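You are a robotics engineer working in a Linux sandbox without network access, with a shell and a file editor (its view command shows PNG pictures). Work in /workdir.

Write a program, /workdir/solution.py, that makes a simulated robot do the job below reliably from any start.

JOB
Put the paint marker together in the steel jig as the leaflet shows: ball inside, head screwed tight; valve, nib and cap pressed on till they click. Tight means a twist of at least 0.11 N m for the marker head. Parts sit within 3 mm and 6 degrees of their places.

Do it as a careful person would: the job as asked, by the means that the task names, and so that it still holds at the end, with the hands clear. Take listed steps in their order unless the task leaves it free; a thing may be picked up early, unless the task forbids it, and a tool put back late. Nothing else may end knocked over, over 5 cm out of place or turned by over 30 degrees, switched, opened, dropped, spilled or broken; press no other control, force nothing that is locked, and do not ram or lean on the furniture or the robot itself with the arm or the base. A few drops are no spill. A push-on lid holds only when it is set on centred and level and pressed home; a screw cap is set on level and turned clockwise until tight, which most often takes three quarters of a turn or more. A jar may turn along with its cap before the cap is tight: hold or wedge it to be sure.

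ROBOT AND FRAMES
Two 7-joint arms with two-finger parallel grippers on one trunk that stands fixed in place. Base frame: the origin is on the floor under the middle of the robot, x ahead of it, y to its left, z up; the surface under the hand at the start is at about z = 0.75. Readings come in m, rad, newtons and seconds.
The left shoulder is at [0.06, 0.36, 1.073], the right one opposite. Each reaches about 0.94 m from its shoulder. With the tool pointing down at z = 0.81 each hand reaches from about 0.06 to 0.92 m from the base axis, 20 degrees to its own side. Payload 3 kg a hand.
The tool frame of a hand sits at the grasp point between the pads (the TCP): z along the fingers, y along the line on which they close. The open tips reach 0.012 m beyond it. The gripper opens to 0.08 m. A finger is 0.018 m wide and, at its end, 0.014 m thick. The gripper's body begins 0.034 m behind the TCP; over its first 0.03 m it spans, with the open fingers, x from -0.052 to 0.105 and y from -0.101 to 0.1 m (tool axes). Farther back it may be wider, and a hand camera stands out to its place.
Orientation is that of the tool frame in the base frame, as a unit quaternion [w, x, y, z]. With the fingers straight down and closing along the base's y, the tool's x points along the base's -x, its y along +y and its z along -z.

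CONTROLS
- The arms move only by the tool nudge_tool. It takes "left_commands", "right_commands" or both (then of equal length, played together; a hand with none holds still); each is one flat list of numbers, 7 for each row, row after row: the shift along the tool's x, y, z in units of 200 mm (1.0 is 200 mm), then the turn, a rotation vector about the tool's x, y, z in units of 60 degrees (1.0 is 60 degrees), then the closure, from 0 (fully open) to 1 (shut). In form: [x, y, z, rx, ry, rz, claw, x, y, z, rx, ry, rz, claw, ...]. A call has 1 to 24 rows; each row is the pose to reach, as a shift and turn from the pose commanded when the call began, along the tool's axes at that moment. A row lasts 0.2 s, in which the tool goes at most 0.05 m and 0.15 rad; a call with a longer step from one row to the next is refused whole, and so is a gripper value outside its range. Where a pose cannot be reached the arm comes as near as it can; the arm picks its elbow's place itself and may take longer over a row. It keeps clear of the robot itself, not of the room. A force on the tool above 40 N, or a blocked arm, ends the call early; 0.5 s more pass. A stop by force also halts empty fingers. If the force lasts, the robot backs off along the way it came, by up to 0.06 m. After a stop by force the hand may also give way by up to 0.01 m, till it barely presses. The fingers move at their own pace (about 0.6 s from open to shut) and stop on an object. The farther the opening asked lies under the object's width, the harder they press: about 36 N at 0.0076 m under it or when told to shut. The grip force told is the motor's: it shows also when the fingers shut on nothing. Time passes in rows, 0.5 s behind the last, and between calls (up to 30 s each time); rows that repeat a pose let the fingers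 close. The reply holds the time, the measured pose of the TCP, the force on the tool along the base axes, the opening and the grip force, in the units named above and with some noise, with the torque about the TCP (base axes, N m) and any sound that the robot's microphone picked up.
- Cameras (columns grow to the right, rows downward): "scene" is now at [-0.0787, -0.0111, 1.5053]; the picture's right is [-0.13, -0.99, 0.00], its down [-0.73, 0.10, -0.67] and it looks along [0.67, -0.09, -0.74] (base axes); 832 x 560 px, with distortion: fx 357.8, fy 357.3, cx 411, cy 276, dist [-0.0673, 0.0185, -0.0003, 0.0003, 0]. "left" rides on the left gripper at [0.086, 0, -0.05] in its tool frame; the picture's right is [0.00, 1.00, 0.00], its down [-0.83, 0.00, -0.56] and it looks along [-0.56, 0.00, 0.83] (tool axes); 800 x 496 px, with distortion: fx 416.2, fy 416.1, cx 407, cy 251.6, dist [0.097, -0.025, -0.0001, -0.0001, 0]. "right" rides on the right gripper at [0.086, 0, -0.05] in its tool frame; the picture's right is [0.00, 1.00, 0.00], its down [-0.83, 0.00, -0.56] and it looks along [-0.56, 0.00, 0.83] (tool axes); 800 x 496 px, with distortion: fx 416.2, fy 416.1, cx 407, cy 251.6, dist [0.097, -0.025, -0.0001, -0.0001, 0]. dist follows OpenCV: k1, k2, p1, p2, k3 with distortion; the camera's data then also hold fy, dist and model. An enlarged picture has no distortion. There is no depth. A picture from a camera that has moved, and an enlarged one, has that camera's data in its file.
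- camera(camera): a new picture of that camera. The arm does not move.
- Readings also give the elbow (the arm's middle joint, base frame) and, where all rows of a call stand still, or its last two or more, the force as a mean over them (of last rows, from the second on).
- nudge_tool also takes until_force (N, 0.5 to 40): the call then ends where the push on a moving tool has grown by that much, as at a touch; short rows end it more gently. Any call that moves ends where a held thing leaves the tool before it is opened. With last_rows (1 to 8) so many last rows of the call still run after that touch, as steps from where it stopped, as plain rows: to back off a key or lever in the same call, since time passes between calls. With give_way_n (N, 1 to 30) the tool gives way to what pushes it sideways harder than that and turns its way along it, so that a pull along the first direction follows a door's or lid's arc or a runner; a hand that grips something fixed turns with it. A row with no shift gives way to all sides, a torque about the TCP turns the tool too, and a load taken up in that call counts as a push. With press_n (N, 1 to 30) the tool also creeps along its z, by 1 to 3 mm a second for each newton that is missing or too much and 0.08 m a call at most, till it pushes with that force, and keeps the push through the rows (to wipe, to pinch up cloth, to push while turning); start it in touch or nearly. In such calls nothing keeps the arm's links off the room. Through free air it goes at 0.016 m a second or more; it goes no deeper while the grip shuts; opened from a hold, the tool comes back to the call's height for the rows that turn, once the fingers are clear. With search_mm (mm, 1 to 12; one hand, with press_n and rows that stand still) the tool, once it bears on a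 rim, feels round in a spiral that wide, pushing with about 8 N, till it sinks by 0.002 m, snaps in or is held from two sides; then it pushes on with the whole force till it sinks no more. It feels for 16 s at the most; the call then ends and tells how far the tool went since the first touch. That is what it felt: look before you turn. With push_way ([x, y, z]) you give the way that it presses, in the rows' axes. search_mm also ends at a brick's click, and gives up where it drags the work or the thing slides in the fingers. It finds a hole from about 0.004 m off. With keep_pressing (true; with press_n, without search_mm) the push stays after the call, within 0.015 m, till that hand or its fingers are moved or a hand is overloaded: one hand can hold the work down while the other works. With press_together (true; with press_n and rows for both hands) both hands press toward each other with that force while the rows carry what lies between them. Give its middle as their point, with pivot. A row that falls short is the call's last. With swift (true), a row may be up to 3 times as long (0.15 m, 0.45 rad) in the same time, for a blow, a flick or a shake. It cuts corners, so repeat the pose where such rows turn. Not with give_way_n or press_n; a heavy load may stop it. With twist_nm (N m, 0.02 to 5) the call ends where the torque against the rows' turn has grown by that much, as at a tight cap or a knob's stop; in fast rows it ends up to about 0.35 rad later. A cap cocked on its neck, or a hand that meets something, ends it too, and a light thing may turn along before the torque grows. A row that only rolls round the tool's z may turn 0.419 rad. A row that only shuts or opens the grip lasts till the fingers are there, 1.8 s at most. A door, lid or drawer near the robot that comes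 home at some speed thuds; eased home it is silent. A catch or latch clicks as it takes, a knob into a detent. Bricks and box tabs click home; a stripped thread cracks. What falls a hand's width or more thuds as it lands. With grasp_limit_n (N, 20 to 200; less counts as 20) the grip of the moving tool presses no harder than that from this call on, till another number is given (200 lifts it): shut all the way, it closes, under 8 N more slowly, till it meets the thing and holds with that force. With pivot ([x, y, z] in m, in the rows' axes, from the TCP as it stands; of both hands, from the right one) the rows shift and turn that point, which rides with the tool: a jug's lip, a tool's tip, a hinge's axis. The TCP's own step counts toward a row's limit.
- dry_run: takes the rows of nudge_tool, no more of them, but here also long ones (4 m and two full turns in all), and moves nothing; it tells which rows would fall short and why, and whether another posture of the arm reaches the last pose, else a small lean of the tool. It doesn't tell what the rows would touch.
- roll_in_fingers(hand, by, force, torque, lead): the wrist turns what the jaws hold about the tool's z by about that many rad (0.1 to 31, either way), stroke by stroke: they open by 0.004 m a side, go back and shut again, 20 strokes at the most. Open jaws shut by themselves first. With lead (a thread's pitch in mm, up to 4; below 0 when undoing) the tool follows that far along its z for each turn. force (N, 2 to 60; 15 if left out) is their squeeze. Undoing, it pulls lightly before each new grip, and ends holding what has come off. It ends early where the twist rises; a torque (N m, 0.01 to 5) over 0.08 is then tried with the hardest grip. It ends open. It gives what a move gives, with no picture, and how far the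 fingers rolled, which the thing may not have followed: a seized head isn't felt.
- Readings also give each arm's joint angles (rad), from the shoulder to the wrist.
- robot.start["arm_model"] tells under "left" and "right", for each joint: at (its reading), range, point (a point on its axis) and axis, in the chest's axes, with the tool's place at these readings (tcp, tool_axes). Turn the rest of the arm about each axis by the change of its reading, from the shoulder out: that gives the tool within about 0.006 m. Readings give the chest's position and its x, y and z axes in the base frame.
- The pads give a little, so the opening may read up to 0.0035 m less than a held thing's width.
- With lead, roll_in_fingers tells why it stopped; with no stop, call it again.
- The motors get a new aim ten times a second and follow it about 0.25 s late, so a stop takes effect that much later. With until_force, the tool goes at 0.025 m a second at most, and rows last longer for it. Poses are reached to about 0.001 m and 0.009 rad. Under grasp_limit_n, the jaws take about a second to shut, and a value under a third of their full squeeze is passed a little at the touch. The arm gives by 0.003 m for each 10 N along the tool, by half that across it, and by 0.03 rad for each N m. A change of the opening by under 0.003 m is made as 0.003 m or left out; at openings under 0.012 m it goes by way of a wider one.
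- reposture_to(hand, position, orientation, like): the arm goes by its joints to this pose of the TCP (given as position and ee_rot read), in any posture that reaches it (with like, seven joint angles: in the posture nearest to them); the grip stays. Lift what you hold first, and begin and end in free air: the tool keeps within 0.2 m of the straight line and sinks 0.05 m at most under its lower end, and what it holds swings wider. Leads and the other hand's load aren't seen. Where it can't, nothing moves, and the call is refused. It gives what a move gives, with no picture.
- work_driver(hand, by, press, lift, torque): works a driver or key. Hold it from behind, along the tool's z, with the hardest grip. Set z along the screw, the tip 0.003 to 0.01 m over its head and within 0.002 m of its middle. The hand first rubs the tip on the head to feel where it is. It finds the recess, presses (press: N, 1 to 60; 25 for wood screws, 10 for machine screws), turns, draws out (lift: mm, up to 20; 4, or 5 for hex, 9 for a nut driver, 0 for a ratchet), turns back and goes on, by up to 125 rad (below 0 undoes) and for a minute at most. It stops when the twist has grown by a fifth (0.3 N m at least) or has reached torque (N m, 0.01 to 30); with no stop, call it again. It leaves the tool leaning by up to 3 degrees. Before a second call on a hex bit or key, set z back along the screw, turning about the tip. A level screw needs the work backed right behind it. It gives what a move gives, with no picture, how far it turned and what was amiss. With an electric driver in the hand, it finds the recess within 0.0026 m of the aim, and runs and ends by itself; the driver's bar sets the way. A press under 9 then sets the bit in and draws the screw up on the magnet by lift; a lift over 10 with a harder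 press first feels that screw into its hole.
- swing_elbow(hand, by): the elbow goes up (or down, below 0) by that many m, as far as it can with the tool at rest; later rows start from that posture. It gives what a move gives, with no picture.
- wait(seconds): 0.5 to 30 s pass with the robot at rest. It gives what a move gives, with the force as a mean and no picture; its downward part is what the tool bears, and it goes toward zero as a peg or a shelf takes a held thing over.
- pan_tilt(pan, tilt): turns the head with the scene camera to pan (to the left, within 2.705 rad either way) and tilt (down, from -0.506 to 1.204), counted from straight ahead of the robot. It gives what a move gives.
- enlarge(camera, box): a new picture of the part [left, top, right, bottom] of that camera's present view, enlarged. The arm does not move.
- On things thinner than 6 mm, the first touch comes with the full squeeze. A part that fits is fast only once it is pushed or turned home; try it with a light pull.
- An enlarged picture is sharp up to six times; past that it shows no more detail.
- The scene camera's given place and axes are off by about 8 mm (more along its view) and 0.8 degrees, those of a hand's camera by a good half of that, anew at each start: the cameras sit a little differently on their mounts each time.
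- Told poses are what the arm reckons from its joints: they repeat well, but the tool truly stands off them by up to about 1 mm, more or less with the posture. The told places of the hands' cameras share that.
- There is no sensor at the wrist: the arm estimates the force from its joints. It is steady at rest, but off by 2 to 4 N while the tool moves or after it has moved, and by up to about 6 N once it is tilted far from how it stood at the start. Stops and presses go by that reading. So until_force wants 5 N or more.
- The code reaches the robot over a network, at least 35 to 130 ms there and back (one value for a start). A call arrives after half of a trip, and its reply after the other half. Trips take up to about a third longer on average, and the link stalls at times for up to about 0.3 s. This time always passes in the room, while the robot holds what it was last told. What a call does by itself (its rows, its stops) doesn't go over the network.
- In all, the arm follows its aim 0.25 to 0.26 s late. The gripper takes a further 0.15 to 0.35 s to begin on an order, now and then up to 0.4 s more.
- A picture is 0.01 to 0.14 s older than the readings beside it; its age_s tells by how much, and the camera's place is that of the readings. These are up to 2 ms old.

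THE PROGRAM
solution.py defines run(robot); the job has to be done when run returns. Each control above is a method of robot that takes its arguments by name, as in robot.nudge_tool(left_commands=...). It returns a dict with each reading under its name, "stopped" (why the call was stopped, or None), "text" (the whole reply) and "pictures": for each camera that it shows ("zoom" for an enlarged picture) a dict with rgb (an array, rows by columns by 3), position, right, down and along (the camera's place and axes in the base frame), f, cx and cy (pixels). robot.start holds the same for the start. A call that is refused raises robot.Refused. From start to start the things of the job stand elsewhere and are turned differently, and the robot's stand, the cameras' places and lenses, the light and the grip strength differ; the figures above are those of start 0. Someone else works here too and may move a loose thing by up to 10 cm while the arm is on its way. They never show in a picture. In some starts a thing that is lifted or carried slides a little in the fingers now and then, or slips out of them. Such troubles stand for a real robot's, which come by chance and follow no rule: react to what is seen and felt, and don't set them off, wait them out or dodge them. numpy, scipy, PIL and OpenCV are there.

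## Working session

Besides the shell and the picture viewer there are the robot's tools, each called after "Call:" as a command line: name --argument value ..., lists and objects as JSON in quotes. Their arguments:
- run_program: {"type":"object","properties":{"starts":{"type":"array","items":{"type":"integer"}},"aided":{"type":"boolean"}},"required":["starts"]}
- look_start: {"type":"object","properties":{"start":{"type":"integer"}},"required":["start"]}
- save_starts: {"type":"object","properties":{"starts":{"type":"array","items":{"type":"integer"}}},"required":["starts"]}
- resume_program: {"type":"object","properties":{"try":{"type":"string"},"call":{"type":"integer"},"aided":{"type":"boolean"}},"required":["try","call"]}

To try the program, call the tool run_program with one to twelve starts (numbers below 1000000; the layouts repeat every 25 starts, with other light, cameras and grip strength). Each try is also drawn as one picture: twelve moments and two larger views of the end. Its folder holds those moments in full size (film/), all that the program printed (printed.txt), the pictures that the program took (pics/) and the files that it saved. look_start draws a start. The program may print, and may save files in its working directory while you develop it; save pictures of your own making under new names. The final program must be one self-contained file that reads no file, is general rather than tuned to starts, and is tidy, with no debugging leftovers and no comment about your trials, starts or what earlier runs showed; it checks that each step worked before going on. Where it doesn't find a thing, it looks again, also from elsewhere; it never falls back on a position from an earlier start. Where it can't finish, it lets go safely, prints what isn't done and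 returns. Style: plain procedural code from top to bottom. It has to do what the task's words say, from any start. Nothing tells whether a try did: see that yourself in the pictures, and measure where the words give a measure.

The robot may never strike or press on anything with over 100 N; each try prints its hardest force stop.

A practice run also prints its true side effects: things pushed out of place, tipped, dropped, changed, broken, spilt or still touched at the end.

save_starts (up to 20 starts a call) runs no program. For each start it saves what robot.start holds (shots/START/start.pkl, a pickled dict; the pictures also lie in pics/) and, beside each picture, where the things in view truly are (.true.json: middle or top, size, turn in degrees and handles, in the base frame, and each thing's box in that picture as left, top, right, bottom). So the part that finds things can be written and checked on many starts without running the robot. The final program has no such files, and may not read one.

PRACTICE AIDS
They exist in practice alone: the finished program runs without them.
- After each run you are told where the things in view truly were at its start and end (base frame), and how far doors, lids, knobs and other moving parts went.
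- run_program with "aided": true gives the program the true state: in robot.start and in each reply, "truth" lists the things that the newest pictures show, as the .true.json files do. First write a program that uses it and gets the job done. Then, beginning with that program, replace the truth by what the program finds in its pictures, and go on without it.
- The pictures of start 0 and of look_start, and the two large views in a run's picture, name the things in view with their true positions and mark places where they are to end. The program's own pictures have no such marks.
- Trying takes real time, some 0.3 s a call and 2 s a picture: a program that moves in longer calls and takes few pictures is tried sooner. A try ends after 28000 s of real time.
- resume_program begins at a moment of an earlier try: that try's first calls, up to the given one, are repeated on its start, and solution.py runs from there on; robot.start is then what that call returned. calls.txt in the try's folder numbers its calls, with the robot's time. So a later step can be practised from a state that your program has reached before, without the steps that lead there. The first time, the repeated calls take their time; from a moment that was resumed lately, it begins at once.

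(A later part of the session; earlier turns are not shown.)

```bash
cd /workdir && cat p5_search.py p5_fit.py dev_common.py dev_run.py
```

```text
# --------------------------------------------------------------- searching

WORK_AREA = np.array([[0.26, -0.4], [1.02, 0.44]])
SPOT_SIZE = {"jig": 28, "barrel": 16, "head": 12, "cap": 12, "valve": 7, "ring": 8, "nib": 8, "ball": 3.5}
LOOKOUTS = [("left", [0.44, 0.14, 1.31]), ("right", [0.44, -0.11, 1.31]), ("left", [0.58, 0.3, 1.24]),
            ("right", [0.62, -0.2, 1.26]), ("left", [0.36, 0.02, 1.2])]
AFAR = 0.35
TILES = [[left, top, left + 400, top + 248] for left in (50, 350) for top in (15, 215)]


def board_edges(T, view, reach):
    points, along = segments(np.array(rectangle(155, 90, 8)) * MM, 3 * MM)[:2]
    columns = [(points, along, points * (np.abs(along) < 0.5) * [1, 1, 0], np.full(len(points), "board"))]
    circle = about("z", np.arange(0, 360, 12.0))
    for place, (nest,), _ in ON_BOARD[1:]:
        radius, height = nest["profile"][2]
        columns.append((apply(place, radius * circle[:, :, 0] + height * UP), circle[:, :, 1], circle[:, :, 0],
                        np.full(len(circle), "")))
    return [np.concatenate(column) for column in zip(*columns)]


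def fit_board(T, views, stray, turning):
    return fit_edges(board_edges, T, views, np.array([5, 3, 2, 1.2]) * MM, (stray, stray, 1e-5, 1e-5, 1e-5, turning))[0]


def find_board(views):
    """The board's pose on the table, from its colour in views from above; None if it isn't there."""
    cells = np.stack(np.meshgrid(*[np.arange(low, high, 2 * MM) for low, high in WORK_AREA.T], [BOARD_Z]), -1)[:, :, 0]
    total, count = np.zeros((2,) + cells.shape[:2], np.float32)
    for view in views:
        pixels = project(view, cells)
        seen = in_sight(view, pixels)
        total += seen * (2 * sample(tone(view, "board"), pixels) - 1)
        count += seen
    offsets = np.stack(np.meshgrid(*[np.arange(-100, 101) * 2 * MM] * 2, [0]), -1)[:, :, 0]
    best = (0.0, None)
    for yaw in range(-15, 16, 3):
        outside = off_axis(WORKPLACE[0][1][0], offsets @ about("z", yaw))
        inner, outer = (outside < 0) & (outside > -0.02), (outside > 0) & (outside < 0.02)
        score = cv2.filter2D(total / np.maximum(count, 1), -1, np.float32(inner / inner.sum() - outer / outer.sum()))
        _, peak, _, (column, row) = cv2.minMaxLoc(score)
        if peak > best[0]:
            best = (peak, pose(about("z", yaw), cells[row, column]))
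    if best[0] < 0.5:
        return None
    return fit_board(shift((TABLE_Z - BOARD_Z) * UP) @ best[1], views, 10 * MM, 0.05)


def spots(name, views):
    """Resting poses at which a part's colour stands out and nothing known is in the way, best match first."""
    peaks = []
    for view in views:
        seen = cv2.resize(tone(view, LOOKS[name][0]["tone"]) * view["free"], None, fx=0.5, fy=0.5, interpolation=cv2.INTER_AREA)
        size = 0.5 * SPOT_SIZE[name] * MM * view["f"] * -view["eye"][2, 2] / (view["eye"][2, 3] - BOARD_Z)
        blob = cv2.GaussianBlur(seen, (0, 0), 0.8 * size) - cv2.GaussianBlur(seen, (0, 0), 2 * size)
        top = (blob == cv2.dilate(blob, np.ones((9, 9), np.uint8))) & (blob > 0.04)
        peaks += [(blob[row, column], view, 2.0 * np.array([column, row])) for row, column in np.argwhere(top)]
    things = [(T, shape, 0.0) for T, shape, _ in obstacles()[len(ON_BOARD):] if shape is not SHAPES[name]]
    found, places = [], []
    for _, view, pixel in sorted(peaks, key=lambda peak: -peak[0]):
        sight = on_level(view, pixel, BOARD_Z + np.arange(0.008, 0.3, 0.006))
        outside = np.any(sight[0, :2] < WORK_AREA[0]) or np.any(sight[0, :2] > WORK_AREA[1])
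        if outside or sum(np.linalg.norm(place - sight[0]) < SPOT_SIZE[name] * MM for place in places) > 1:
            continue
        if len(found) < 8 and clearance(np.pad(sight, ((0, 0), (0, 1)))[None], things)[0] > 1.5 * MM:
            places.append(sight[0])
            found.append(guesses(name, view, pixel, (4 + SPOT_SIZE[name]) * MM)[0])
    return sorted(found, key=lambda spot: -spot[0])


def rested(name, T, eye, reach):
    """The pose moved along the line of sight onto the table or the board, where that is within reach."""
    points = apply(T, surface(SHAPES[name]))
    on_board = off_axis(ON_BOARD[0][1][0], apply(inverse(state["board"]), points)) < -2 * MM
    gap = (points[:, 2] - np.where(on_board, BOARD_Z, TABLE_Z)).min()
    way = eye - T[:3, 3]
    state["gap"] = gap  #DEV
    return settled(name, shift(way / way[2] * min(-gap, reach) * (gap < reach)) @ T)


def zoom_on(hand, name, point, play):
    radius = np.linalg.norm(surface(SHAPES[name]) - HEIGHT[name] / 2 * UP, axis=1).max()
    return look_at(hand, point + radius * np.vstack([np.eye(3), -np.eye(3)]), play)


def masked(view, blocks, border):
    """The view without the outlines of these sets of points, widened by border (m)."""
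    free = view["free"].copy()
    for points in blocks:
        outer = cv2.convexHull(np.round(project(view, points)).astype(np.int32))
        reach = border * view["f"] / np.linalg.norm(points.mean(0) - view["eye"][:3, 3])
        cv2.polylines(cv2.fillConvexPoly(free, outer, 0), [outer], True, 0, max(1, int(2 * reach)))
    return dict(view, free=free)


def agree(name, T, U):
    """Whether two poses of a part are the same, as far as a view from afar tells."""
    twisted = name in ("jig", "barrel") and abs(T[:3, 0] @ U[:3, 0]) < 0.995
    return np.linalg.norm(middle(name, T) - middle(name, U)) < 8 * MM and angle(T[:3, 2], U[:3, 2]) < 7 and not twisted


def best_fit(name, views, point, play):
    """The pose near a point that suits the views best, and its support; in doubt, the part lies as noted."""
    view, noted = views[-1], [state["at"][name]] if name in state["at"] else []
    way = view["eye"][:3, 3] - point
    ranked, starts = guesses(name, view, project(view, point), play), []
    for score, T in ranked:
        if score > ranked[0][0] - 0.25 and len(starts) < 6 and all(gap_angle(T, U) > 15.5 for U in starts):
            starts.append(T)
    T, support = max((refine(name, T, [view], 4 * MM) for T in starts + noted),
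                     key=lambda fit: fit[1] + 0.5 * likeness(name, fit[0], view))
    starts = [T]
    if name in ("nib", "cap") or (name == "barrel" and abs(T[2, 2]) < 0.5):
        starts += noted + [flipped(name, T) @ shift(along * MM * UP) for along in ((0, 14) if name == "barrel" else (0,))]
    depths = np.outer((-7, 0, 7, 14) if len(views) > 1 else (0,), MM * unit(way))
    if len(starts) * len(depths) == 1:
        return T, support
    benefit = 200 if name == "barrel" and np.linalg.norm(way) < AFAR else 12
    return max((refine(name, shift(nearer) @ T, views) for T in starts for nearer in depths),
               key=lambda fit: sum(evidence(name, fit[0], view) for view in views)
               + benefit * any(angle(fit[0][:3, 2], U[:3, 2]) < 30 for U in noted))


def recognise(name, views, point, play):
    """Notes a part's pose if the views (of one camera) show it within play of the point; True if they do."""
    views = [view for view in views if view is not None]
    if not views:
        return False
    if name == "jig" and "marker" in state["at"]:
        upper = surface(SHAPES["marker"]).clip([-1, -1, 0.024])
        views = [masked(view, [apply(state["at"]["marker"], upper)], 2 * MM) for view in views]
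    T, support = best_fit(name, views, point, play)
    colour, eye = max(likeness(name, T, view) for view in views), views[-1]["eye"][:3, 3]
    dshow(views[-1], [(T, edges_of(name))], name); print('   seen', name, len(views), 'sup %.2f col %.2f' % (support, colour), derr(name, rested(name, T, eye, 0.015 * np.linalg.norm(eye - point))), 'gap %.1f' % (state['gap'] * 1000))  #DEV
    if colour < 0.55 or support < 0.2:
        return False
    far = np.linalg.norm(eye - point)
    T = rested(name, T, eye, 0.015 * far)
    if not (far > AFAR and name in state["at"] and agree(name, T, state["at"][name])):
        state["at"][name] = T
    return True


def spot_check(hand, name, T):
    point = middle(name, T)
    return recognise(name, [zoom_on(hand, name, point, 12 * MM)], point, 12 * MM)


def lookout(hand, eye):
    """The tool's pose that puts the camera at eye, facing the middle of the work area."""
    mount = state["camera"][hand]["mount"]
    R = swing(DOWN @ mount[:3, 2], np.array([0.6, 0.03, TABLE_Z]) - eye) @ DOWN
    return pose(R, eye - R @ mount[:3, 3])


def survey(names):
    """Looks for these parts from above, from one side after the other; returns those it didn't find."""
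    missing = [name for name in SPOT_SIZE if name in names]
    for hand, eye in LOOKOUTS:
        if not (park(other(hand)) and travel(hand, lookout(hand, eye))):
            continue
        set_fingers(hand, 0.08)
        missing = [name for name in missing if not (name in state["at"] and spot_check(hand, name, state["at"][name]))]
        if missing:
            tiles = [enlarge(hand, box) for box in TILES]
            for k, tile in enumerate(tiles): dshow(tile, [], 'tile')  #DEV
            if state["board"] is None:
                state["board"] = find_board(tiles)
            if state["board"] is not None:
                missing = [name for name in missing
                           if not any(spot_check(hand, name, T) for score, T in spots(name, tiles)[:2] if score > 0.55)]
        if not missing:
            break
    for name in missing:
        state["at"].pop(name, None)
    return missing


# --------------------------------------------------------- lining a part up

def held_pose(hand):
    return tool(hand) @ state["held"][hand][1]


def bodies_at(name, height):
    return [solid(body["profile"] / MM, body["tone"], body["half"] / MM, body["creased"], height) for body in SHAPES[name]]


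def model_marker(names):
    """Makes the marker's model of these parts."""
    heights = {name: HOME[name] if name in state["done"] else landing(name) for name in names if name != "ball"}
    SHAPES["marker"] = LOOKS["marker"] = [body for name in heights for body in bodies_at(name, heights[name])]


def watch(watcher, working):
    """Sets a hand where its camera sees the other hand's part, at that working pose, from another side."""
    hand = other(watcher)
    point = (working @ state["held"][hand][1])[:3, 3]
    azimuth, rise = (a.ravel() for a in np.meshgrid(np.arange(0, 360, 12.0), [14.0, 24.0, 34.0]))
    out = (about("z", azimuth) @ about("y", -rise))[:, :, 0]
    R = about("z", azimuth + 180) @ about("y", rise - 44) @ DOWN
    poses = pose(R, point + 0.36 * out - R @ state["camera"][watcher]["mount"][:3, 3])
    own = (working @ state["camera"][hand]["mount"])[:3, 3] - point
    apart = np.abs((azimuth - np.degrees(np.arctan2(own[1], own[0])) + 90) % 180 - 90)
    q, strain = solve(watcher, poses)
    sight = np.pad(point + np.linspace(0.035, 0.35, 32)[:, None] * out[:, None], ((0, 0), (0, 0), (0, 1)))
    posture = solve(hand, working[None], joints(hand), 12)[0]
    balls = np.vstack([carried(working[None], gripper(width(hand)))[0], arm_balls(hand, posture)[0]])
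    open_way = (np.linalg.norm(sight[:, :, None, :3] - balls[:, :3], axis=3) - balls[:, 3]).min((1, 2))
    gap = np.minimum(clearance(carried(poses, gripper(0.08)), obstacles()),
                     np.minimum(arm_clearance(watcher, q), arm_clearance(watcher, q, posture)))
    behind = apply(inverse(state["board"] @ LEAFLET[0]), point - np.linspace(0.1, 0.5, 17)[:, None] * out[:, None])
    cost = strain + ((apart - 60) / 25) ** 2 + np.abs(rise - 24) / 30 + 2 * np.maximum(0, 1 - open_way / 0.02)
    cost += 0.8 * np.any((distance(LEAFLET[1], behind) < 0.01) & (apply(LEAFLET[0], behind)[..., 2] > 0), 1)
    cost[(gap < 0.035) | (open_way < 4 * MM) | (clearance(sight, obstacles()) < 4 * MM) | (apart < 25)] = np.inf
    return any(np.isfinite(cost[k]) and travel(watcher, poses[k], q[k]) for k in np.argsort(cost)[:4])


def in_fingers(name, part, hand, views):
    """Fits a held part's pose, allowing that it has slid or turned between the pads."""
    pad, closing = apply(tool(hand), PAD_MIDDLE * UP), tool(hand)[:3, 1]
    best = refine(name, part, views, 3 * MM, 3 * MM, 0.06)
    for _ in range(3):
        T = best[0]
        sizes = (-1, 1) if best[1] > 0.4 else (-3, -2, -1, 1, 2, 3)
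        slips = [slip for size in sizes for slip in (
            shift(5 * MM * size * T[:3, 2]), shift(4 * MM * size * np.cross(closing, T[:3, 2])),
            shift(-4 * MM * size * UP), turned_about(pad, turn(0.17 * size * closing)))]
        rival = max((refine(name, slip @ T, views, 3 * MM, 3 * MM, 0.06) for slip in slips), key=lambda fit: fit[1])
        if rival[1] < best[1] + 0.08:
            break
        best = rival
    return best


def find_again(name, view):
    """Fits the jig's or the marker's pose to a view, from either side too if the first fit is a poor one."""
    fits = []
    for aside in (0, -4 * MM, 4 * MM):
        if not fits or fits[0][1] < 0.35:
            fits.append(refine(name, shift(aside * view["eye"][:3, 0]) @ state["at"][name], [view], 4 * MM, 4 * MM, 0.012))
    return max(fits, key=lambda fit: fit[1])


def sighting(hand, viewer):
    """A camera's view of the held part; None if it doesn't make out what takes the part.

    The hand's own view sets where that stands, and the other's view is then brought into line with it.
    """
    name = state["held"][hand][0]
    target = "jig" if name == "barrel" else "marker"
    body, around = apply(held_pose(hand), surface(SHAPES[name])), surface(LOOKS[target])
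    if target == "marker":
        around = np.vstack([0.065 * UP, around[around[:, 2] > 0.08]])
    view = look_at(viewer, np.vstack([body, apply(state["at"][target], around)]), 6 * MM)
    if view is None:
        return None
    near = np.sign(apply(inverse(tool(hand)), view["eye"][:3, 3])[1])
    fingers = [apply(tool(hand), on_finger(block, near, width(hand))) for block in FINGER_BLOCKS] * (viewer != hand)
    seen, support = find_again(target, masked(view, fingers + [body], 2.5 * MM))
    dshow(view, [(seen, edges_of(target))], name + '_' + viewer); print('      base', viewer, '%.2f' % support, (seen[:3, 3] - state['at'][target][:3, 3]) * 1000)  #DEV
    if support < 0.14:
        return None
    if viewer == hand:
        state["at"][target] = seen
    return masked(dict(view, eye=state["at"][target] @ inverse(seen) @ view["eye"]), fingers, 1.0 * MM)


def measure(hand, watched):
    """Brings the held part's pose in the hand and the marker's up to date; False if no camera makes them out."""
    name = state["held"][hand][0]
    views = [sighting(hand, viewer) for viewer in [hand, other(hand)][:1 + watched]]
    views = [view for view in views if view is not None]
    if not views or name == "ball":
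        return bool(views)
    part, support = in_fingers(name, held_pose(hand), hand, views)
    for view in views: dshow(view, [(part, edges_of(name))], name + '_held')  #DEV
    print('      held', len(views), '%.2f' % support, (middle(name, part) - middle(name, held_pose(hand))) * 1000, '%.1f' % angle(part[:3, 2], held_pose(hand)[:3, 2]), drel(name, part))  #DEV
    if support > 0.2:
        state["held"][hand] = (name, inverse(tool(hand)) @ part)
    return support > 0.2


def lined_up(hand, height):
    """The tool's pose at which the held part stands on the marker's axis with its underside that high (mm)."""
    name, in_hand = state["held"][hand]
    part, goal = held_pose(hand), seat(name, height)
    R = swing(part[:3, 2], goal[:3, 2]) @ part[:3, :3]
    if name == "barrel":
        R = goal[:3, :3] @ about("z", 180.0 * (part[:3, 0] @ goal[:3, 0] < 0))
    return pose(R, goal[:3, 3]) @ inverse(in_hand)


def offset(hand):
    """Where the held part's underside is, in mm from the foot of the marker's axis."""
    return apply(inverse(seat(state["held"][hand][0], 0)), held_pose(hand)[:3, 3]) / MM


def shows_on_marker(name, hand):
    """Whether the hand's camera sees the part's colour where the part stands out of the marker."""
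    new = bodies_at(name, landing(name))
    T = seat(name, 0)
    view = look_at(hand, apply(T, surface(new)), 12 * MM)
    if view is None:
        return False
    eye, shares = apply(inverse(T), view["eye"][:3, 3]), []
    for body in new:
        points = (body["rings"][1:] + body["rings"][:-1]) / 2
        points = points[np.sum(body["faces"] * unit(eye - points), 2) > 0.35]
        covered = hidden(SHAPES["marker"], points, eye)
        pixels = project(view, apply(T, points[~covered & (points[:, 2] > 0.03)]))
        if len(pixels):
            shares += list(sample(tone(view, body["tone"]), pixels)[in_sight(view, pixels)])
    dshow(view, [(T, lambda T, v, r: outline(new, eye, True))], name + '_on'); print('      shows', name, hand, len(shares), '%.2f' % np.mean(shares + [0]))  #DEV
    return len(shares) > 10 and np.mean(shares) > 0.5


import pickle, json, time
np.set_printoptions(precision=2, suppress=True, linewidth=200)
FULL={'jig':'steel jig','barrel':'marker barrel','ball':'mixing ball','valve':'marker valve','ring':'yellow flow ring','head':'marker head','nib':'marker nib','cap':'marker cap','board':'paint marker board'}
def dshow(v,items,tag):
    im=np.clip(v['rgb'][...,::-1]*255,0,255).astype(np.uint8).copy()
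    im[v['free']<0.5]//=2
    for T,ed in items:
        e=ed(T,v,0.0005)
        for u,t in zip(project(v,apply(T,e[0])),e[3]):
            if abs(u).max()<5000: cv2.circle(im,tuple(int(x) for x in np.round(u*8)),8,(0,255,0) if t else (0,0,255),-1,cv2.LINE_AA,3)
    state['nshow']=state.get('nshow',0)+1
    pickle.dump(dict(rgb=cv2.imencode('.png',np.clip(v['rgb']*170,0,255).astype(np.uint8))[1],free=cv2.imencode('.png',v['free'].astype(np.uint8))[1],eye=v['eye'],f=v['f'],centre=v['centre'],poses=[T for T,e in items],tools={h:tool(h) for h in HANDS},widths={h:width(h) for h in HANDS},at=state['at'],held=state['held'],board=state.get('board'),truth=state.get('truth'),call=state.get('calls')),open('v%03d_%s.pkl'%(state['nshow'],tag),'wb'))
    cv2.putText(im,'%d %s'%(state['nshow'],tag),(5,20),0,0.7,(255,255,0),2)
    cv2.imwrite('d%03d_%s.jpg'%(state['nshow'],tag),im)
def dtext(r): return [l for l in r['text'].split('\n') if l and not l.startswith(('left_','right_','time','chest','head pan','left joints','right joints','stops so'))] or ''
def dsay(tag,h):
    r=state['reply']; print('  ',tag,h[0],np.array(r[h+'_position'])*1000,'F',np.array(r[h+'_contact_force']),'w %.1f'%(1000*width(h)))
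_order=order
def order(name,**a):
    r=_order(name,**a); state['calls']=state.get('calls',0)+1
    for t in r.get('truth') or []: state.setdefault('truth',{})[t['name']]=dict(t,call=state['calls'])
    if name!='enlarge' and dtext(r): print('      #%d'%state['calls'],name,dtext(r))
    return r
def save(tag): pickle.dump({k:v for k,v in state.items() if k not in('robot','reply')},open(tag+'.pkl','wb')); print('SAVED',tag,state['calls'])
def restore(robot,tag):
    import glob
    best=None
    for f in sorted(glob.glob('/workdir/runs/*/%s.pkl'%tag)):
        s=pickle.load(open(f,'rb'))
        if 'sig' in s and np.abs(s['sig']-np.r_[robot.start['left_position'],robot.start['right_position']]).max()<0.002: best=s
    state.update(best); state.update(robot=robot,reply=robot.start)
    model_marker(state['done'])
def save(tag):
    state['HOME']={n:HOME[n] for n in state['done']}
    state['sig']=np.r_[state['reply']['left_position'],state['reply']['right_position']]
    pickle.dump({k:v for k,v in state.items() if k not in('robot','reply')},open(tag+'.pkl','wb')); print('SAVED',tag,state['calls'])
def guarded(f,robot):
    import traceback
    try: f(robot)
    except Exception: print(traceback.format_exc())
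    print('\n'*2500)
def derr(name,T):
    t=state.get('truth',{}).get(FULL[name])
    s='%s ax %s'%(middle(name,T)*1000,T[:3,2])
    return s+(' err %s tilt %d/%d'%((middle(name,T)-t['centre'])*1000,angle(T[:3,2],UP),t['tilt']) if t else '')
def drel(name,T):
    tr=state.get('truth',{}); tg='jig' if name=='barrel' else 'barrel'; a,b=tr.get(FULL[name]),tr.get(FULL[tg])
    if not(a and b): return ''
    base=state['at']['jig' if name=='barrel' else 'marker']
    return 'relerr %s'%((middle(name,T)-middle(tg,base)-np.array(a['centre'])+b['centre'])*1000)
def restore_v(robot,f,done):
    import os
    state.update(pickle.load(open(os.path.dirname(f)+'/s0.pkl','rb'))); p=pickle.load(open(f,'rb'))
    state.update(robot=robot,reply=robot.start,at=p['at'],held=p['held'],board=p['board'],done=list(HOLD)[:done],nshow=500)
    state['closure']={h:1.0*(h in p['held']) for h in HANDS}
    model_marker(state['done'])
_run=run
def run(robot): guarded(_run,robot)
```

```bash
cd /workdir && head -c 1500 runs/028_start103/calls.txt; echo; grep -n "reposture" runs/028_start103/calls.txt | head -20 | cut -c1-250; grep -n -B6 -A6 "slipped" runs/028_start103/printed.txt | cut -c1-250 | head -80
```

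```text
1 1.3 s nudge_tool
2 1.4 s enlarge
3 2.2 s nudge_tool
4 2.3 s enlarge
5 3.7 s nudge_tool
6 3.8 s enlarge
7 5.4 s nudge_tool
8 6.8 s nudge_tool
9 6.8 s enlarge
10 7.7 s nudge_tool
11 7.8 s enlarge
12 9.2 s nudge_tool
13 9.3 s enlarge
14 11.1 s nudge_tool
15 13.7 s reposture_to
16 15.1 s reposture_to
17 17.2 s reposture_to
18 18.6 s reposture_to
19 20.0 s reposture_to
20 20.8 s nudge_tool
21 20.9 s enlarge
22 21.0 s enlarge
23 21.1 s enlarge
24 21.2 s enlarge
25 22.4 s enlarge
26 24.2 s enlarge
27 26.5 s enlarge
28 27.7 s enlarge
29 28.6 s enlarge
30 29.1 s enlarge
31 31.2 s enlarge
32 31.8 s enlarge
33 33.5 s reposture_to
34 34.8 s reposture_to
35 36.2 s nudge_tool
36 36.3 s enlarge
37 37.5 s nudge_tool
38 37.6 s enlarge
39 37.7 s enlarge
40 63.5 s nudge_tool
41 65.3 s reposture_to
42 67.1 s reposture_to
43 68.3 s nudge_tool
44 68.4 s enlarge
45 69.6 s nudge_tool
46 69.7 s enlarge
47 69.8 s enlarge
48 74.4 s nudge_tool
49 75.8 s nudge_tool
50 77.2 s nudge_tool
51 82.0 s nudge_tool
52 83.0 s nudge_tool
53 84.0 s nudge_tool
54 85.0 s nudge_tool
55 86.2 s nudge_tool
56 87.0 s nudge_tool
57 88.5 s nudge_tool
58 106.2 s nudge_tool
59 107.8 s reposture_to
60 109.4 s reposture_to
61 111.0 s reposture_to
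62 112.4 s nudge_tool
63 117.2 s nudge_tool
64 119.3 s nudge_tool
65 120.3 s nudge_tool
66 121.5 s nudge_tool
67 123.9 s nudge_tool
68 125.5 s nudge_tool
69 126.9 s reposture_to
70 128.3 s reposture_to
71 129.9 s reposture_to
72 130.7 s nudge_tool
73 130.8 s enlarge
74 131.1 s enlarge
15:15 13.7 s reposture_to
16:16 15.1 s reposture_to
17:17 17.2 s reposture_to
18:18 18.6 s reposture_to
19:19 20.0 s reposture_to
33:33 33.5 s reposture_to
34:34 34.8 s reposture_to
41:41 65.3 s reposture_to
42:42 67.1 s reposture_to
59:59 107.8 s reposture_to
60:60 109.4 s reposture_to
61:61 111.0 s reposture_to
69:69 126.9 s reposture_to
70:70 128.3 s reposture_to
71:71 129.9 s reposture_to
91:91 152.9 s reposture_to
92:92 154.3 s reposture_to
93:93 155.7 s reposture_to
95:95 158.8 s reposture_to
96:96 160.4 s reposture_to
43-   then (np.float64(39.5), 75, 0, 90) 1.14
44-   gripped r [771.8 -59.2 768.6] F [-2.3  0.8 -0.5] w 45.6
45-   goal [772.09 -58.64 768.09] span 46.0
46-   set down barrel [437.06  42.53 799.5 ] [0. 0. 1.]
47-      #118 nudge_tool ['heard: thud', 'stopped in row 4 (right hand): the held thing left the tool; the commanded pose is now the measured one']
48-   set down barrel [456.72 -37.56 799.5 ] [ 0. -0.  1.]
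49:The barrel slipped out of the fingers.
50-   seen jig 1 sup 0.61 col 0.90 [691.78  32.74 776.25] ax [0. 0. 1.] err [-1.22  2.74  0.25] tilt 0/0 gap -2.2
51-   seen head 1 sup 0.40 col 0.88 [587.4   60.07 773.87] ax [-0.87  0.49 -0.02] err [-0.6   2.07 -0.13] tilt 91/90 gap -6.5
52-   seen cap 1 sup 0.69 col 0.97 [805.    93.66 772.46] ax [-1.   -0.09  0.01] err [-2.    2.66  0.46] tilt 89/90 gap -3.1
53-   seen valve 1 sup 0.69 col 0.90 [762.22 174.2  771.03] ax [ 0. -0.  1.] err [-0.78  2.2   0.03] tilt 0/0 gap -1.4
54-   seen ring 1 sup 0.97 col 0.78 [682.18 106.51 762.26] ax [-0.02 -0.01  1.  ] err [-0.82  2.51  0.26] tilt 1/0 gap -3.8
55-   seen nib 1 sup 0.86 col 0.95 [558.61 285.17 767.53] ax [-0.  0.  1.] err [-0.39  2.17  0.53] tilt 0/0 gap -0.8
--
279-   gripped l [806.2  97.6 781.4] F [-1.3  0.5  0.1] w 42.4
280-   goal [806.23  97.83 781.81] span 42.9
281-   set down cap [559.76 280.7  764.35] [-1.  0.  0.]
282-      #589 reposture_to ['heard: thud', 'stopped (left hand): the held thing left the tool; the commanded pose is now the measured one']
283-   set down cap [559.76 280.7  764.35] [0. 1. 0.]
284-      #591 reposture_to ['heard: thud, thud']
285:The cap slipped out of the fingers.
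286-   seen jig 1 sup 0.62 col 0.90 [690.97  32.69 776.71] ax [0. 0. 1.] err [-2.03  2.69  0.71] tilt 0/0 gap -4.1
287-      #632 reposture_to ['it found no way there; nothing moved']
288-      shows cap left 118 0.00
289-   seen jig 1 sup 0.59 col 0.89 [690.03  33.72 776.74] ax [-0.  0.  1.] err [-2.97  3.72  0.74] tilt 0/0 gap -4.6
290-      #694 reposture_to ['it found no way there; nothing moved']
291-      shows cap left 119 0.00
```

```bash
cd /workdir && cat p2a_shapes.py p2b_models.py p2c_tones.py p2_edges.py p2d_find.py; cat dg.py
```

```text
# ------------------------------------------------------------------ shapes

def solid(profile, tone, half=(0, 0), creased=True, lift=0.0):
    """A body swept from a profile of (radius, height) in mm, from the bottom round the outside to the top.

    With half, the sweep goes round a rectangle of those half sides, which gives a box with chamfered corners.
    """
    half = np.array(half) * MM
    if half.any():
        base, push, normal = [], [], []
        corners = half * np.array([[1, 1], [-1, 1], [-1, -1], [1, -1], [1, 1]])
        for k in range(4):
            run = np.linspace(corners[k], corners[k + 1], 14)[1:-1]
            base += [corners[k]] * 4 + list(run)
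            push += [90 * k] * 2 + [90 * k + 90] * (2 + len(run))
            normal += [90 * k, 90 * k + 45, 90 * k + 45] + [90 * k + 90] * (1 + len(run))
    else:
        base, push, normal = np.zeros((60, 2)), np.arange(60) * 6, np.arange(60) * 6
    push, normal = (about("z", np.array(degrees, float))[:, :, 0] for degrees in (push, normal))
    profile = (np.array(profile, float) + [0, lift]) * MM
    rings = np.pad(base, ((0, 0), (0, 1))) + profile[:, :1, None] * push + profile[:, 1:, None] * UP
    slope = unit(np.diff(profile, axis=0))
    tall = np.flatnonzero(np.diff(profile[:, 1]) > 1.6 * MM)
    slabs = [(profile[k:k + 2, 0].max(), max(profile[k, 1] - 1.6 * MM, profile[0, 1]),
              min(profile[k + 1, 1] + 1.6 * MM, profile[-1, 1])) for k in tall]
    return {"profile": profile, "tone": tone, "half": half, "creased": creased, "rings": rings, "normal": normal,
            "faces": slope[:, 1:, None] * normal - slope[:, :1, None] * UP, "slabs": slabs}


def sphere(radius, tone, lift=0.0):
    a = np.radians(np.linspace(-90, 90, 11))
    return solid(radius * np.c_[np.cos(a), np.sin(a)], tone, creased=False, lift=lift)


def off_axis(body, points):
    d = np.abs(points[..., :2]) - body["half"]
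    return np.linalg.norm(np.maximum(d, 0), axis=-1) + np.minimum(d.max(-1), 0)


def distance(shape, points):
    """How far points lie outside a shape (below 0: inside)."""
    least = np.full(points.shape[:-1], np.inf)
    for body in shape:
        out = off_axis(body, points)
        for radius, low, high in body["slabs"]:
            a, b = out - radius, np.maximum(low - points[..., 2], points[..., 2] - high)
            least = np.minimum(least, np.hypot(np.maximum(a, 0), np.maximum(b, 0)) + np.minimum(np.maximum(a, b), 0))
    return least


def hidden(shape, points, eye):
    """Which points the shape covers, seen from the eye."""
    way = points[:, None] + np.geomspace(0.7 * MM, 0.08, 26)[:, None] * unit(eye - points)[:, None]
    covered = np.zeros(len(points), bool)
    for body in shape:
        r, z = body["profile"].T
        within = (way[..., 2] > z[0] + 0.1 * MM) & (way[..., 2] < z[-1] - 0.1 * MM)
        out = np.maximum(np.abs(way[..., :2]) - body["half"], 0).sum(-1) if body["half"].any() else off_axis(body, way)
        covered |= (within & (out < np.interp(way[..., 2], z, r) - 0.15 * MM)).any(1)
    return covered


def outline(shape, eye, with_creases):
    """The shape's edges as seen from the eye: points, directions, outward normals and the tone inside."""
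    columns = []
    for body in shape:
        rings, faces, normal = body["rings"], body["faces"], body["normal"]
        facing = np.sum(faces * (eye - rings[:-1]), 2)
        front = facing > 0
        around = np.cross(UP, normal)
        for k in range(len(rings)):
            below, above = max(k - 1, 0), min(k, len(faces) - 1)
            rim = front[below] != front[above]
            crease = front[below] & front[above] & body["creased"] & (with_creases or below == above)
            keep = (rim | crease) & (body["profile"][k, 0] > 0.001 * MM)
            columns.append((rings[k, keep], around[keep], (faces[below] + faces[above])[keep],
                            np.where(rim[keep], body["tone"], "")))
        for k, j in zip(*np.nonzero(front != np.roll(front, -1, 1))):
            i = (j + 1) % len(normal)
            share = facing[k, j] / (facing[k, j] - facing[k, i])
            points, along = segments([rings[k:k + 2, j] * (1 - share) + rings[k:k + 2, i] * share], 1.0 * MM)[:2]
            columns.append((points, along, np.tile(faces[k, j], (len(points), 1)), np.full(len(points), body["tone"])))
    points, along, outward, tones = (np.concatenate(column) for column in zip(*columns))
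    keep = ~hidden(shape, points, eye) & (np.linalg.norm(np.cross(along, unit(eye - points)), axis=1) > 0.2)
    return points[keep], along[keep], outward[keep], tones[keep]


def rectangle(x, y, z):
    corners = np.array([[x, y, z], [-x, y, z], [-x, -y, z], [x, -y, z]])
    return [[corners[k - 1], corners[k]] for k in range(4)]


# Each part has its origin in the middle of its underside and z up, as it stands in the finished marker.
SHAPES = {
    "jig": [solid([(0, 0), (0.01, 0), (0.01, 36), (0, 36)], "pale", half=(50, 40))],
    "barrel": [solid([(0, 0), (0.01, 0), (3, 3), (3, 82), (0.01, 85), (0, 85)], "print", half=(20, 11), creased=False),
               solid([(11, 85), (11, 98.4), (10.4, 99), (9.2, 99)], "pale")],
    "ball": [sphere(6.5, "", lift=6.5)],
    "valve": [solid([(0, 0), (7, 0), (8.5, 1.5), (8.5, 12), (11.25, 12), (11.25, 14), (6, 14)], "blue"),
              solid([(6, 14), (6, 25), (5, 26), (0, 26)], "pale")],
    "ring": [solid([(6.5, 0), (10.5, 0), (10.5, 8.5), (6.5, 8.1)], "yellow")],
    "head": [solid([(13.3, 0), (15.7, 0), (15.7, 30), (11.4, 30), (11.4, 44.9), (7.8, 45)], "dark")],
    "nib": [solid([(0, 0), (6.4, 0), (7.5, 1), (7.5, 32), (4.5, 35), (0, 35)], "pale")],
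    "cap": [solid([(11.8, 0), (14.35, 0), (14.35, 39.2), (14.35, 41.4), (12.9, 42.9), (0, 42.9)], "pink")],
}


# ----------------------------------------------------------------- colours

def soft(value, width):
    return np.clip(0.5 + value / (2 * width), 0, 1).astype(np.float32)


def tone(view, name):
    """For each pixel, how much it looks like that material, from 0 to 1."""
    tones = view["tones"]
    if not tones:
        red, green, blue = cv2.split(np.log(cv2.GaussianBlur(view["rgb"], (0, 0), 1.0) + 0.016))
        a, b = red - green, green - blue
        light = (red + green + blue) / 3 - np.log(0.45)
        tint = np.abs(a) + np.abs(b)
        tones["pink"] = soft(a - b - 0.9, 0.3)
        tones["blue"] = soft(-a - b - 0.35, 0.15)
        tones["yellow"] = soft(b - 0.5 * a - 0.5, 0.12)
        tones["pale"] = soft(0.24 - tint, 0.1) * soft(light + 0.35, 0.15)
        tones["dark"] = soft(0.3 - tint, 0.12) * soft(-0.25 - light, 0.15)
        tones["print"] = np.minimum(tones["pale"] + soft(a - b - 0.3, 0.2) * soft(0.05 - b, 0.05), 1)
        tones["board"] = soft(b - a - 0.05, 0.04) * soft(a + b - 0.3, 0.08)
    return tones[name]


def make_view(rgb, eye, f, centre, free):
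    """A picture made ready for measuring, with the wood brought to a set brightness."""
    logs = np.log(rgb[::4, ::4][free[::4, ::4] > 0.5] + 0.016)
    wood = (logs[:, 0] - logs[:, 2] > 0.35) & (logs[:, 1] - logs[:, 2] > 0.12) & (logs[:, 1] - logs[:, 2] < 0.5)
    level = np.exp(np.median(logs[wood].mean(1))) if wood.sum() > 0.05 * len(wood) else 0.45
    return {"rgb": (rgb * np.clip(0.45 / level, 0.5, 2.0)).astype(np.float32), "eye": eye, "f": f,
            "centre": np.array(centre, float), "free": free, "tones": {}, "smooth": {}}


# ------------------------------------------------------------ edge fitting

def project(view, points):
    c = (np.asarray(points) - view["eye"][:3, 3]) @ view["eye"][:3, :3]
    return view["centre"] + view["f"] * c[..., :2] / np.maximum(c[..., 2:], 0.01)


def ray(view, pixel):
    xy = (np.asarray(pixel, float) - view["centre"]) / view["f"]
    return unit(np.concatenate([xy, np.ones(xy.shape[:-1] + (1,))], -1) @ view["eye"][:3, :3].T)


def sample(image, pixels):
    flat = pixels.reshape(len(pixels), -1, 2).astype(np.float32)
    values = cv2.remap(image, flat, None, cv2.INTER_LINEAR, borderMode=cv2.BORDER_REPLICATE)
    return values.reshape(pixels.shape[:-1] + image.shape[2:])


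def in_sight(view, pixels):
    height, width = view["rgb"].shape[:2]
    inside = np.all((pixels > 3) & (pixels < [width - 4, height - 4]), -1)
    return inside & (sample(view["free"], pixels) > 0.9)


def contrast(view, blur):
    """The picture as brightness and two colour differences, smoothed by about that many pixels."""
    blur = round(1.5 ** round(np.log(max(blur, 0.7)) / np.log(1.5)), 1)
    if blur not in view["smooth"]:
        mix = np.array([[0.3, 0.5, 0.2], [1.2, -1.2, 0.0], [0.6, 0.6, -1.2]], np.float32)
        view["smooth"][blur] = cv2.GaussianBlur(cv2.transform(view["rgb"] ** 0.6, mix), (0, 0), blur)
    return view["smooth"][blur]


def segments(lines, spacing):
    """Points and directions along straight edges."""
    points, along = [], []
    for a, b in np.asarray(lines, float):
        n = max(2, int(np.linalg.norm(b - a) / spacing))
        points.append(a + np.outer((np.arange(n) + 0.5) / n, b - a))
        along.append(np.tile(unit(b - a), (n, 1)))
    points = np.vstack(points)
    return points, np.vstack(along), np.zeros_like(points), np.full(len(points), "", "U8")


def find_edges(view, T, edges, reach):
    """For each edge point in sight: where it is, which way is across, how far off the picture's edge lies."""
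    points, along, outward, tones = edges
    points = apply(T, points)
    along = along @ T[:3, :3].T
    sight = points - view["eye"][:3, 3]
    across = unit(np.cross(along, sight))
    across *= np.where(np.sum(across * (outward @ T[:3, :3].T), 1) < 0, -1, 1)[:, None]
    pixel = np.linalg.norm(sight, axis=1).mean() / view["f"]
    step = max(reach / 10, 0.7 * pixel)
    offsets = step * np.arange(-14, 15)
    lines = points[:, None] + offsets[:, None] * across[:, None]
    pixels = project(view, lines[:, :, None] + 2 * step * np.arange(-1, 2)[:, None] * along[:, None, None])
    colours = sample(contrast(view, 0.6 * step / pixel), pixels).mean(2)
    strength = np.linalg.norm(colours[:, 4:-2] - colours[:, 2:-4], axis=2)
    for name in set(tones) - {""}:
        own = tones == name
        total = np.cumsum(sample(tone(view, name), pixels[own]).mean(2), 1)
        fall = (total[:, 2:-4] - np.pad(total, ((0, 0), (1, 0)))[:, :-7] - total[:, 6:] + total[:, 3:-3]) / 3
        strength[own] *= 0.35 + np.clip(fall, -0.25, 1)
    offsets = offsets[3:-3]
    peak = (strength[:, 1:-1] >= strength[:, :-2]) & (strength[:, 1:-1] > strength[:, 2:])
    liking = peak * np.sqrt(strength[:, 1:-1]) * np.exp(-0.5 * (offsets[1:-1] / max(reach, 4 * step)) ** 2)
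    best, rows = 1 + liking.argmax(1), np.arange(len(points))
    a, b, c = strength[rows, best - 1], strength[rows, best], strength[rows, best + 1]
    off = offsets[best] + step * np.clip(0.5 * (a - c) / np.minimum(a - 2 * b + c, -1e-9), -0.5, 0.5)
    weight = np.clip((b - 0.012) / 0.04, 0, 1) * (liking.max(1) > 0)
    seen = in_sight(view, pixels[:, [11, 14, 17], 1]).all(1)
    return points[seen], across[seen], off[seen], weight[seen], seen


def fit_edges(edges_of, T, views, reaches, slack=(0.02, 0.02, 0.02, 0.5, 0.5, 0.5)):
    """Moves a pose till its edges lie on the pictures'; slack says how far it may stray (m, rad).

    Returns the pose and the share of the edges in sight that the pictures bear out.
    """
    first, T, support = T, T.copy(), 0.0
    hold = np.diag(1 / np.square(slack))
    for reach in reaches:
        found = [find_edges(view, T, edges_of(T, view, reach), reach)[:4] for view in views]
        points, across, off, weight = (np.concatenate(column) for column in zip(*found))
        if len(off) < 12:
            return T, 0.0
        J = np.hstack([across, np.cross(points - T[:3, 3], across)])
        strayed = np.r_[T[:3, 3] - first[:3, 3], turn_vector(T[:3, :3] @ first[:3, :3].T)]
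        move = np.zeros(6)
        for scale in reach * np.array([1.0, 0.6, 0.35, 0.25, 0.2, 0.2]):
            w = weight / (1 + ((off - J @ move) / scale) ** 2) ** 2 / (4 * scale) ** 2
            move = np.linalg.solve(J.T @ (w[:, None] * J) + hold, J.T @ (w * off) - hold @ strayed)
        T = pose(turn(move[3:]) @ T[:3, :3], T[:3, 3] + move[:3])
        support = np.mean(weight * np.exp(-0.5 * ((off - J @ move) / (0.35 * reach)) ** 2))
    return T, support


# ----------------------------------------------------------- finding parts

TABLE_Z = 0.75
BOARD_Z = 0.758
BALL_GLINT = [sphere(4.5, "pale", lift=8.6)]
JIG_TOP = [solid([(0, 35.9), (0.01, 35.9), (0.01, 36), (0, 36)], "pale", half=(49.5, 39.5))]
LOOKS = dict(SHAPES, ball=BALL_GLINT, jig=JIG_TOP)
HEIGHT = {name: max(body["profile"][-1, 1] for body in shape) for name, shape in SHAPES.items()}
LYING = [(90, 0), (74, 0), (106, 0), (0, 0), (180, 0)]
RESTS = {
    "jig": [(0, 0)], "barrel": [(0, 0), (90, 0), (90, 90)], "ball": [(0, 0)],
    "valve": [(0, 0), (76, 0), (115, 0), (180, 0)], "ring": [(0, 0), (32, 0), (90, 0)],
    "head": LYING, "nib": LYING, "cap": LYING,
}


def surface(shape):
    return np.vstack([body["rings"].reshape(-1, 3) for body in shape])


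def middle(name, T):
    return apply(T, HEIGHT[name] / 2 * UP)


def jig_edges(T, view, reach):
    """The jig's top has 2 mm chamfers: two lines each in a close fit, their middle in a rough one."""
    lines = []
    for inset in (0, 2) if reach < 1.2 * MM else (1,):
        x, y, z = 23.5 + inset, 14.5 + inset, 34 + inset
        lines += rectangle(50 - inset, 40 - inset, z) + rectangle(x, y, z)
        lines += [[[a * x, b * 17, z], [a * x, b * 37, z]] for a in (-1, 1) for b in (-1, 1) if inset]
    points, along, outward, tones = segments(np.array(lines) * MM, 2 * MM)
    rim = (np.abs(points[:, :2]) > [48.9 * MM, 38.9 * MM]) & (np.abs(along[:, :2]) < 0.5)
    outward[:, :2] = rim * np.sign(points[:, :2])
    return points, along, outward, np.where(rim.any(1), "pale", "")


def label_edges(eye):
    """The border of the pink label on the side of the barrel that faces the eye."""
    side = np.sign(eye[1])
    lines = np.array(rectangle(20.7, 11, 14))[:, :, [0, 2, 1]] * [1, side, 1] + [0, 0, 65.35]
    points, along, outward, tones = segments(lines * MM, 1.5 * MM)
    seen = unit(eye - points)[:, 1] * side > 0.2
    return points[seen], along[seen], (points - points.mean(0))[seen], np.full(seen.sum(), "pink")


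def edges_of(name):
    def edges(T, view, reach):
        eye = apply(inverse(T), view["eye"][:3, 3])
        found = outline(LOOKS[name], eye, reach < 0.65 * MM)
        if name in ("barrel", "marker"):
            found = [np.concatenate(pair) for pair in zip(found, label_edges(eye))]
        return [column[found[0][:, 2] > 0.04] for column in found] if name == "marker" else found
    return jig_edges if name == "jig" else edges


def on_level(view, pixel, z):
    way = ray(view, pixel)
    return view["eye"][:3, 3] + way * ((z - view["eye"][2, 3]) / np.minimum(way[..., 2], -0.05))[..., None]


def paint(shape, T, view, size):
    """Draws which of the shape's bodies each pixel shows (0: none)."""
    canvas = np.zeros(size, np.uint8)
    pieces = [(number, apply(T, body["rings"][k:k + 2].reshape(-1, 3))) for number, body in enumerate(shape, 1)
              for k in range(len(body["rings"]) - 1) if body["profile"][k + 1, 1] > body["profile"][k, 1]]
    for number, points in sorted(pieces, key=lambda piece: -np.linalg.norm(piece[1].mean(0) - view["eye"][:3, 3])):
        hull = cv2.convexHull(np.round(16 * project(view, points)).astype(np.int32))
        cv2.fillConvexPoly(canvas, hull, number, cv2.LINE_8, 4)
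    return canvas


def guesses(name, view, pixel, play):
    """Resting poses of a part within play (m) of a pixel, best match of its colours first."""
    shape, grain = LOOKS[name], (1.6 if name in ("jig", "barrel") else 0.55) * MM
    span = np.linalg.norm(surface(SHAPES[name]) - HEIGHT[name] / 2 * UP, axis=1).max() + 8 * grain
    far = np.linalg.norm(on_level(view, pixel, BOARD_Z + 0.015) - view["eye"][:3, 3])
    small = {"eye": pose(swing(view["eye"][:3, 2], ray(view, pixel)) @ view["eye"][:3, :3], view["eye"][:3, 3]),
             "f": far / grain}
    inner, outer = int(1.15 * span / grain), int((1.15 * span + play) / grain) + 1
    window = dict(small, centre=np.array([outer, outer], float))
    grid = np.stack(np.meshgrid(*[np.arange(2 * outer + 1)] * 2), -1)
    source = project(view, small["eye"][:3, 3] + ray(window, grid))
    known = in_sight(view, source)
    maps = [np.where(known, sample(cv2.GaussianBlur(tone(view, body["tone"]), (0, 0), 0.4 * view["f"] / small["f"]),
                                   source), np.float32(0.2)) for body in shape]
    results = []
    for tilt, roll in RESTS[name]:
        round_about = tilt % 180 == 0 and name not in ("jig", "barrel")
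        for yaw in [0] if round_about else range(0, 180 if tilt == 0 else 360, 10 if name == "jig" else 15):
            R = about("z", yaw) @ about("y", tilt) @ about("z", roll)
            centre = R @ (HEIGHT[name] / 2 * UP)
            level = BOARD_Z - 3 * MM + centre[2] - (surface(SHAPES[name]) @ R[2]).min()
            T = pose(R, on_level(view, pixel, level) - centre)
            canvas = paint(shape, T, dict(small, centre=np.array([inner, inner], float)), (2 * inner + 1,) * 2)
            band = (cv2.dilate(canvas, cv2.getStructuringElement(cv2.MORPH_ELLIPSE, (11, 11))) > 0) & (canvas == 0)
            score = sum(cv2.matchTemplate(seen, ((canvas == number) / np.sum(canvas > 0)).astype(np.float32),
                                          cv2.TM_CCORR) for number, seen in enumerate(maps, 1))
            score -= cv2.matchTemplate(np.maximum.reduce(maps), (band / band.sum()).astype(np.float32), cv2.TM_CCORR)
            _, best, _, place = cv2.minMaxLoc(score)
            results.append((best, pose(R, on_level(window, np.add(place, inner), level) - centre)))
    return sorted(results, key=lambda result: -result[0])


def flipped(name, T):
    return T @ pose(about("x", 180.0), HEIGHT[name] * UP)


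def refine(name, T, views, first=3 * MM, stray=0.01, turning=0.25):
    """Fits a part's pose to the pictures, from a guess that is good to about first."""
    last = {"ball": 1.0, "jig": 0.7}.get(name, 0.5) * MM
    reaches = list(np.geomspace(max(first, last), last, 5)) + [last]
    return fit_edges(edges_of(name), T, views, reaches, (stray,) * 3 + (1e-4 if name == "ball" else turning,) * 3)


def evidence(name, T, view):
    """How many of a part's edge points the picture bears out, less a share for each that it should show."""
    off, weight = find_edges(view, T, edges_of(name)(T, view, 0.5 * MM), 0.5 * MM)[2:4]
    return np.sum(weight * np.exp(-0.5 * (off / (0.28 * MM)) ** 2) - 0.2)


def likeness(name, T, view):
    """How well the colours in and round a part's outline bear it out, from -1 to 1."""
    canvas = paint(LOOKS[name], T, view, view["free"].shape)
    border = (8 if name in ("jig", "barrel") else 2.8) * MM * view["f"] / np.linalg.norm(T[:3, 3] - view["eye"][:3, 3])
    away = cv2.distanceTransform(np.uint8(canvas == 0), cv2.DIST_L2, 3)
    inside, band = (canvas > 0) & (view["free"] > 0.5), (away > 0) & (away < border) & (view["free"] > 0.5)
    if inside.sum() < 50 or band.sum() < 50:
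        return 0.0
    maps = np.array([tone(view, body["tone"]) for body in LOOKS[name]])
    return np.choose(canvas[inside] - 1, maps[:, inside]).mean() - maps[:, band].max(0).mean()
import sys,glob,re
# digest of runs: dg.py 024 [starts]
for d in sorted(glob.glob('runs/%s_start*'%sys.argv[1]),key=lambda d:int(d.split('start')[1])):
    if len(sys.argv)>2 and d.split('start')[1] not in sys.argv[2:]: continue
    L=[l.rstrip() for l in open(d+'/printed.txt') if l.strip()]
    out=[]
    for i,l in enumerate(L):
        m=re.match(r'\s+seen (\w+) (\d) sup ([\d.]+) col (-?[\d.]+).*err \[(.*?)\] tilt (\d+)/(\d+)',l)
        if m:
            e=[float(x) for x in m[5].split()]; ok=float(m[4])>=0.55 and float(m[3])>=0.2
            big=max(map(abs,e))>(2.2 if m[2]=='2' else 7); t=abs(int(m[6])-int(m[7]))>8 and m[1] not in('ball',) and not(m[1]=='ring' and abs(180-int(m[6])-int(m[7]))<9)
            if ok and (big or t): out.append('!%s%s(%s %s/%s)'%(m[1],m[2],','.join('%.0f'%x for x in e),m[6],m[7]))
            elif not ok and m[2]=='2': out.append('lost:%s(%s,%s)'%(m[1],m[3],m[4]))
        elif re.match(r'\w+ choose',l): w=l.split(); out.append('|'+w[0]+('~' if 'loose' in w[1] else '>' if 'push' in w[1] else '')+w[2][0].upper())
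        elif 'SAVED' in l: out.append('ok@'+l.split()[-1])
        elif 'heard' in l: out.append('<'+re.search(r"heard: ([^']*)",l)[1]+'>')
        elif 'watched False' in l and not any(o.startswith('|ball') for o in out[-3:]): out.append('unwatched')
        elif re.search('JAM|NOT TAKEN|slipped|SHUT|Not done|Error|put together|refused|NOTE',l): out.append(l.strip()[:60] if 'NOTE jig' not in l else 'J'+''.join(re.findall(r'err (\[.*?\])',l)).replace(' ',',').replace(',,',',').replace('[,','['))
        elif 'set down' in l: out.append('down')
        elif re.match(r'\s+held \d (0.[012]\d)',l): out.append('held'+l.split()[2])
        elif re.match(r'\s+base \w+ (0.[01]\d)',l): out.append('base'+l.split()[2])
        elif l.strip().startswith('press'): out.append('p') if out[-1]!='p' else 0
        elif 'stopped' in l and not re.search('as was asked|twist at the wrist',l): out.append('STOP['+l.split('stopped')[1][:70]+']')
        elif 'shows' in l and float(l.split()[-1])<0.7: out.append('shows%s/%s'%tuple(l.split()[-2:]))
    o2=[]
    for o in out:
        if not(o.startswith('!') and sum(x[:6]==o[:6] for x in o2[-4:])): o2.append(o)
    print(d.split('_')[1],'L%d:'%(int(d.split('start')[1])%25),' '.join(o2)[:900])
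```

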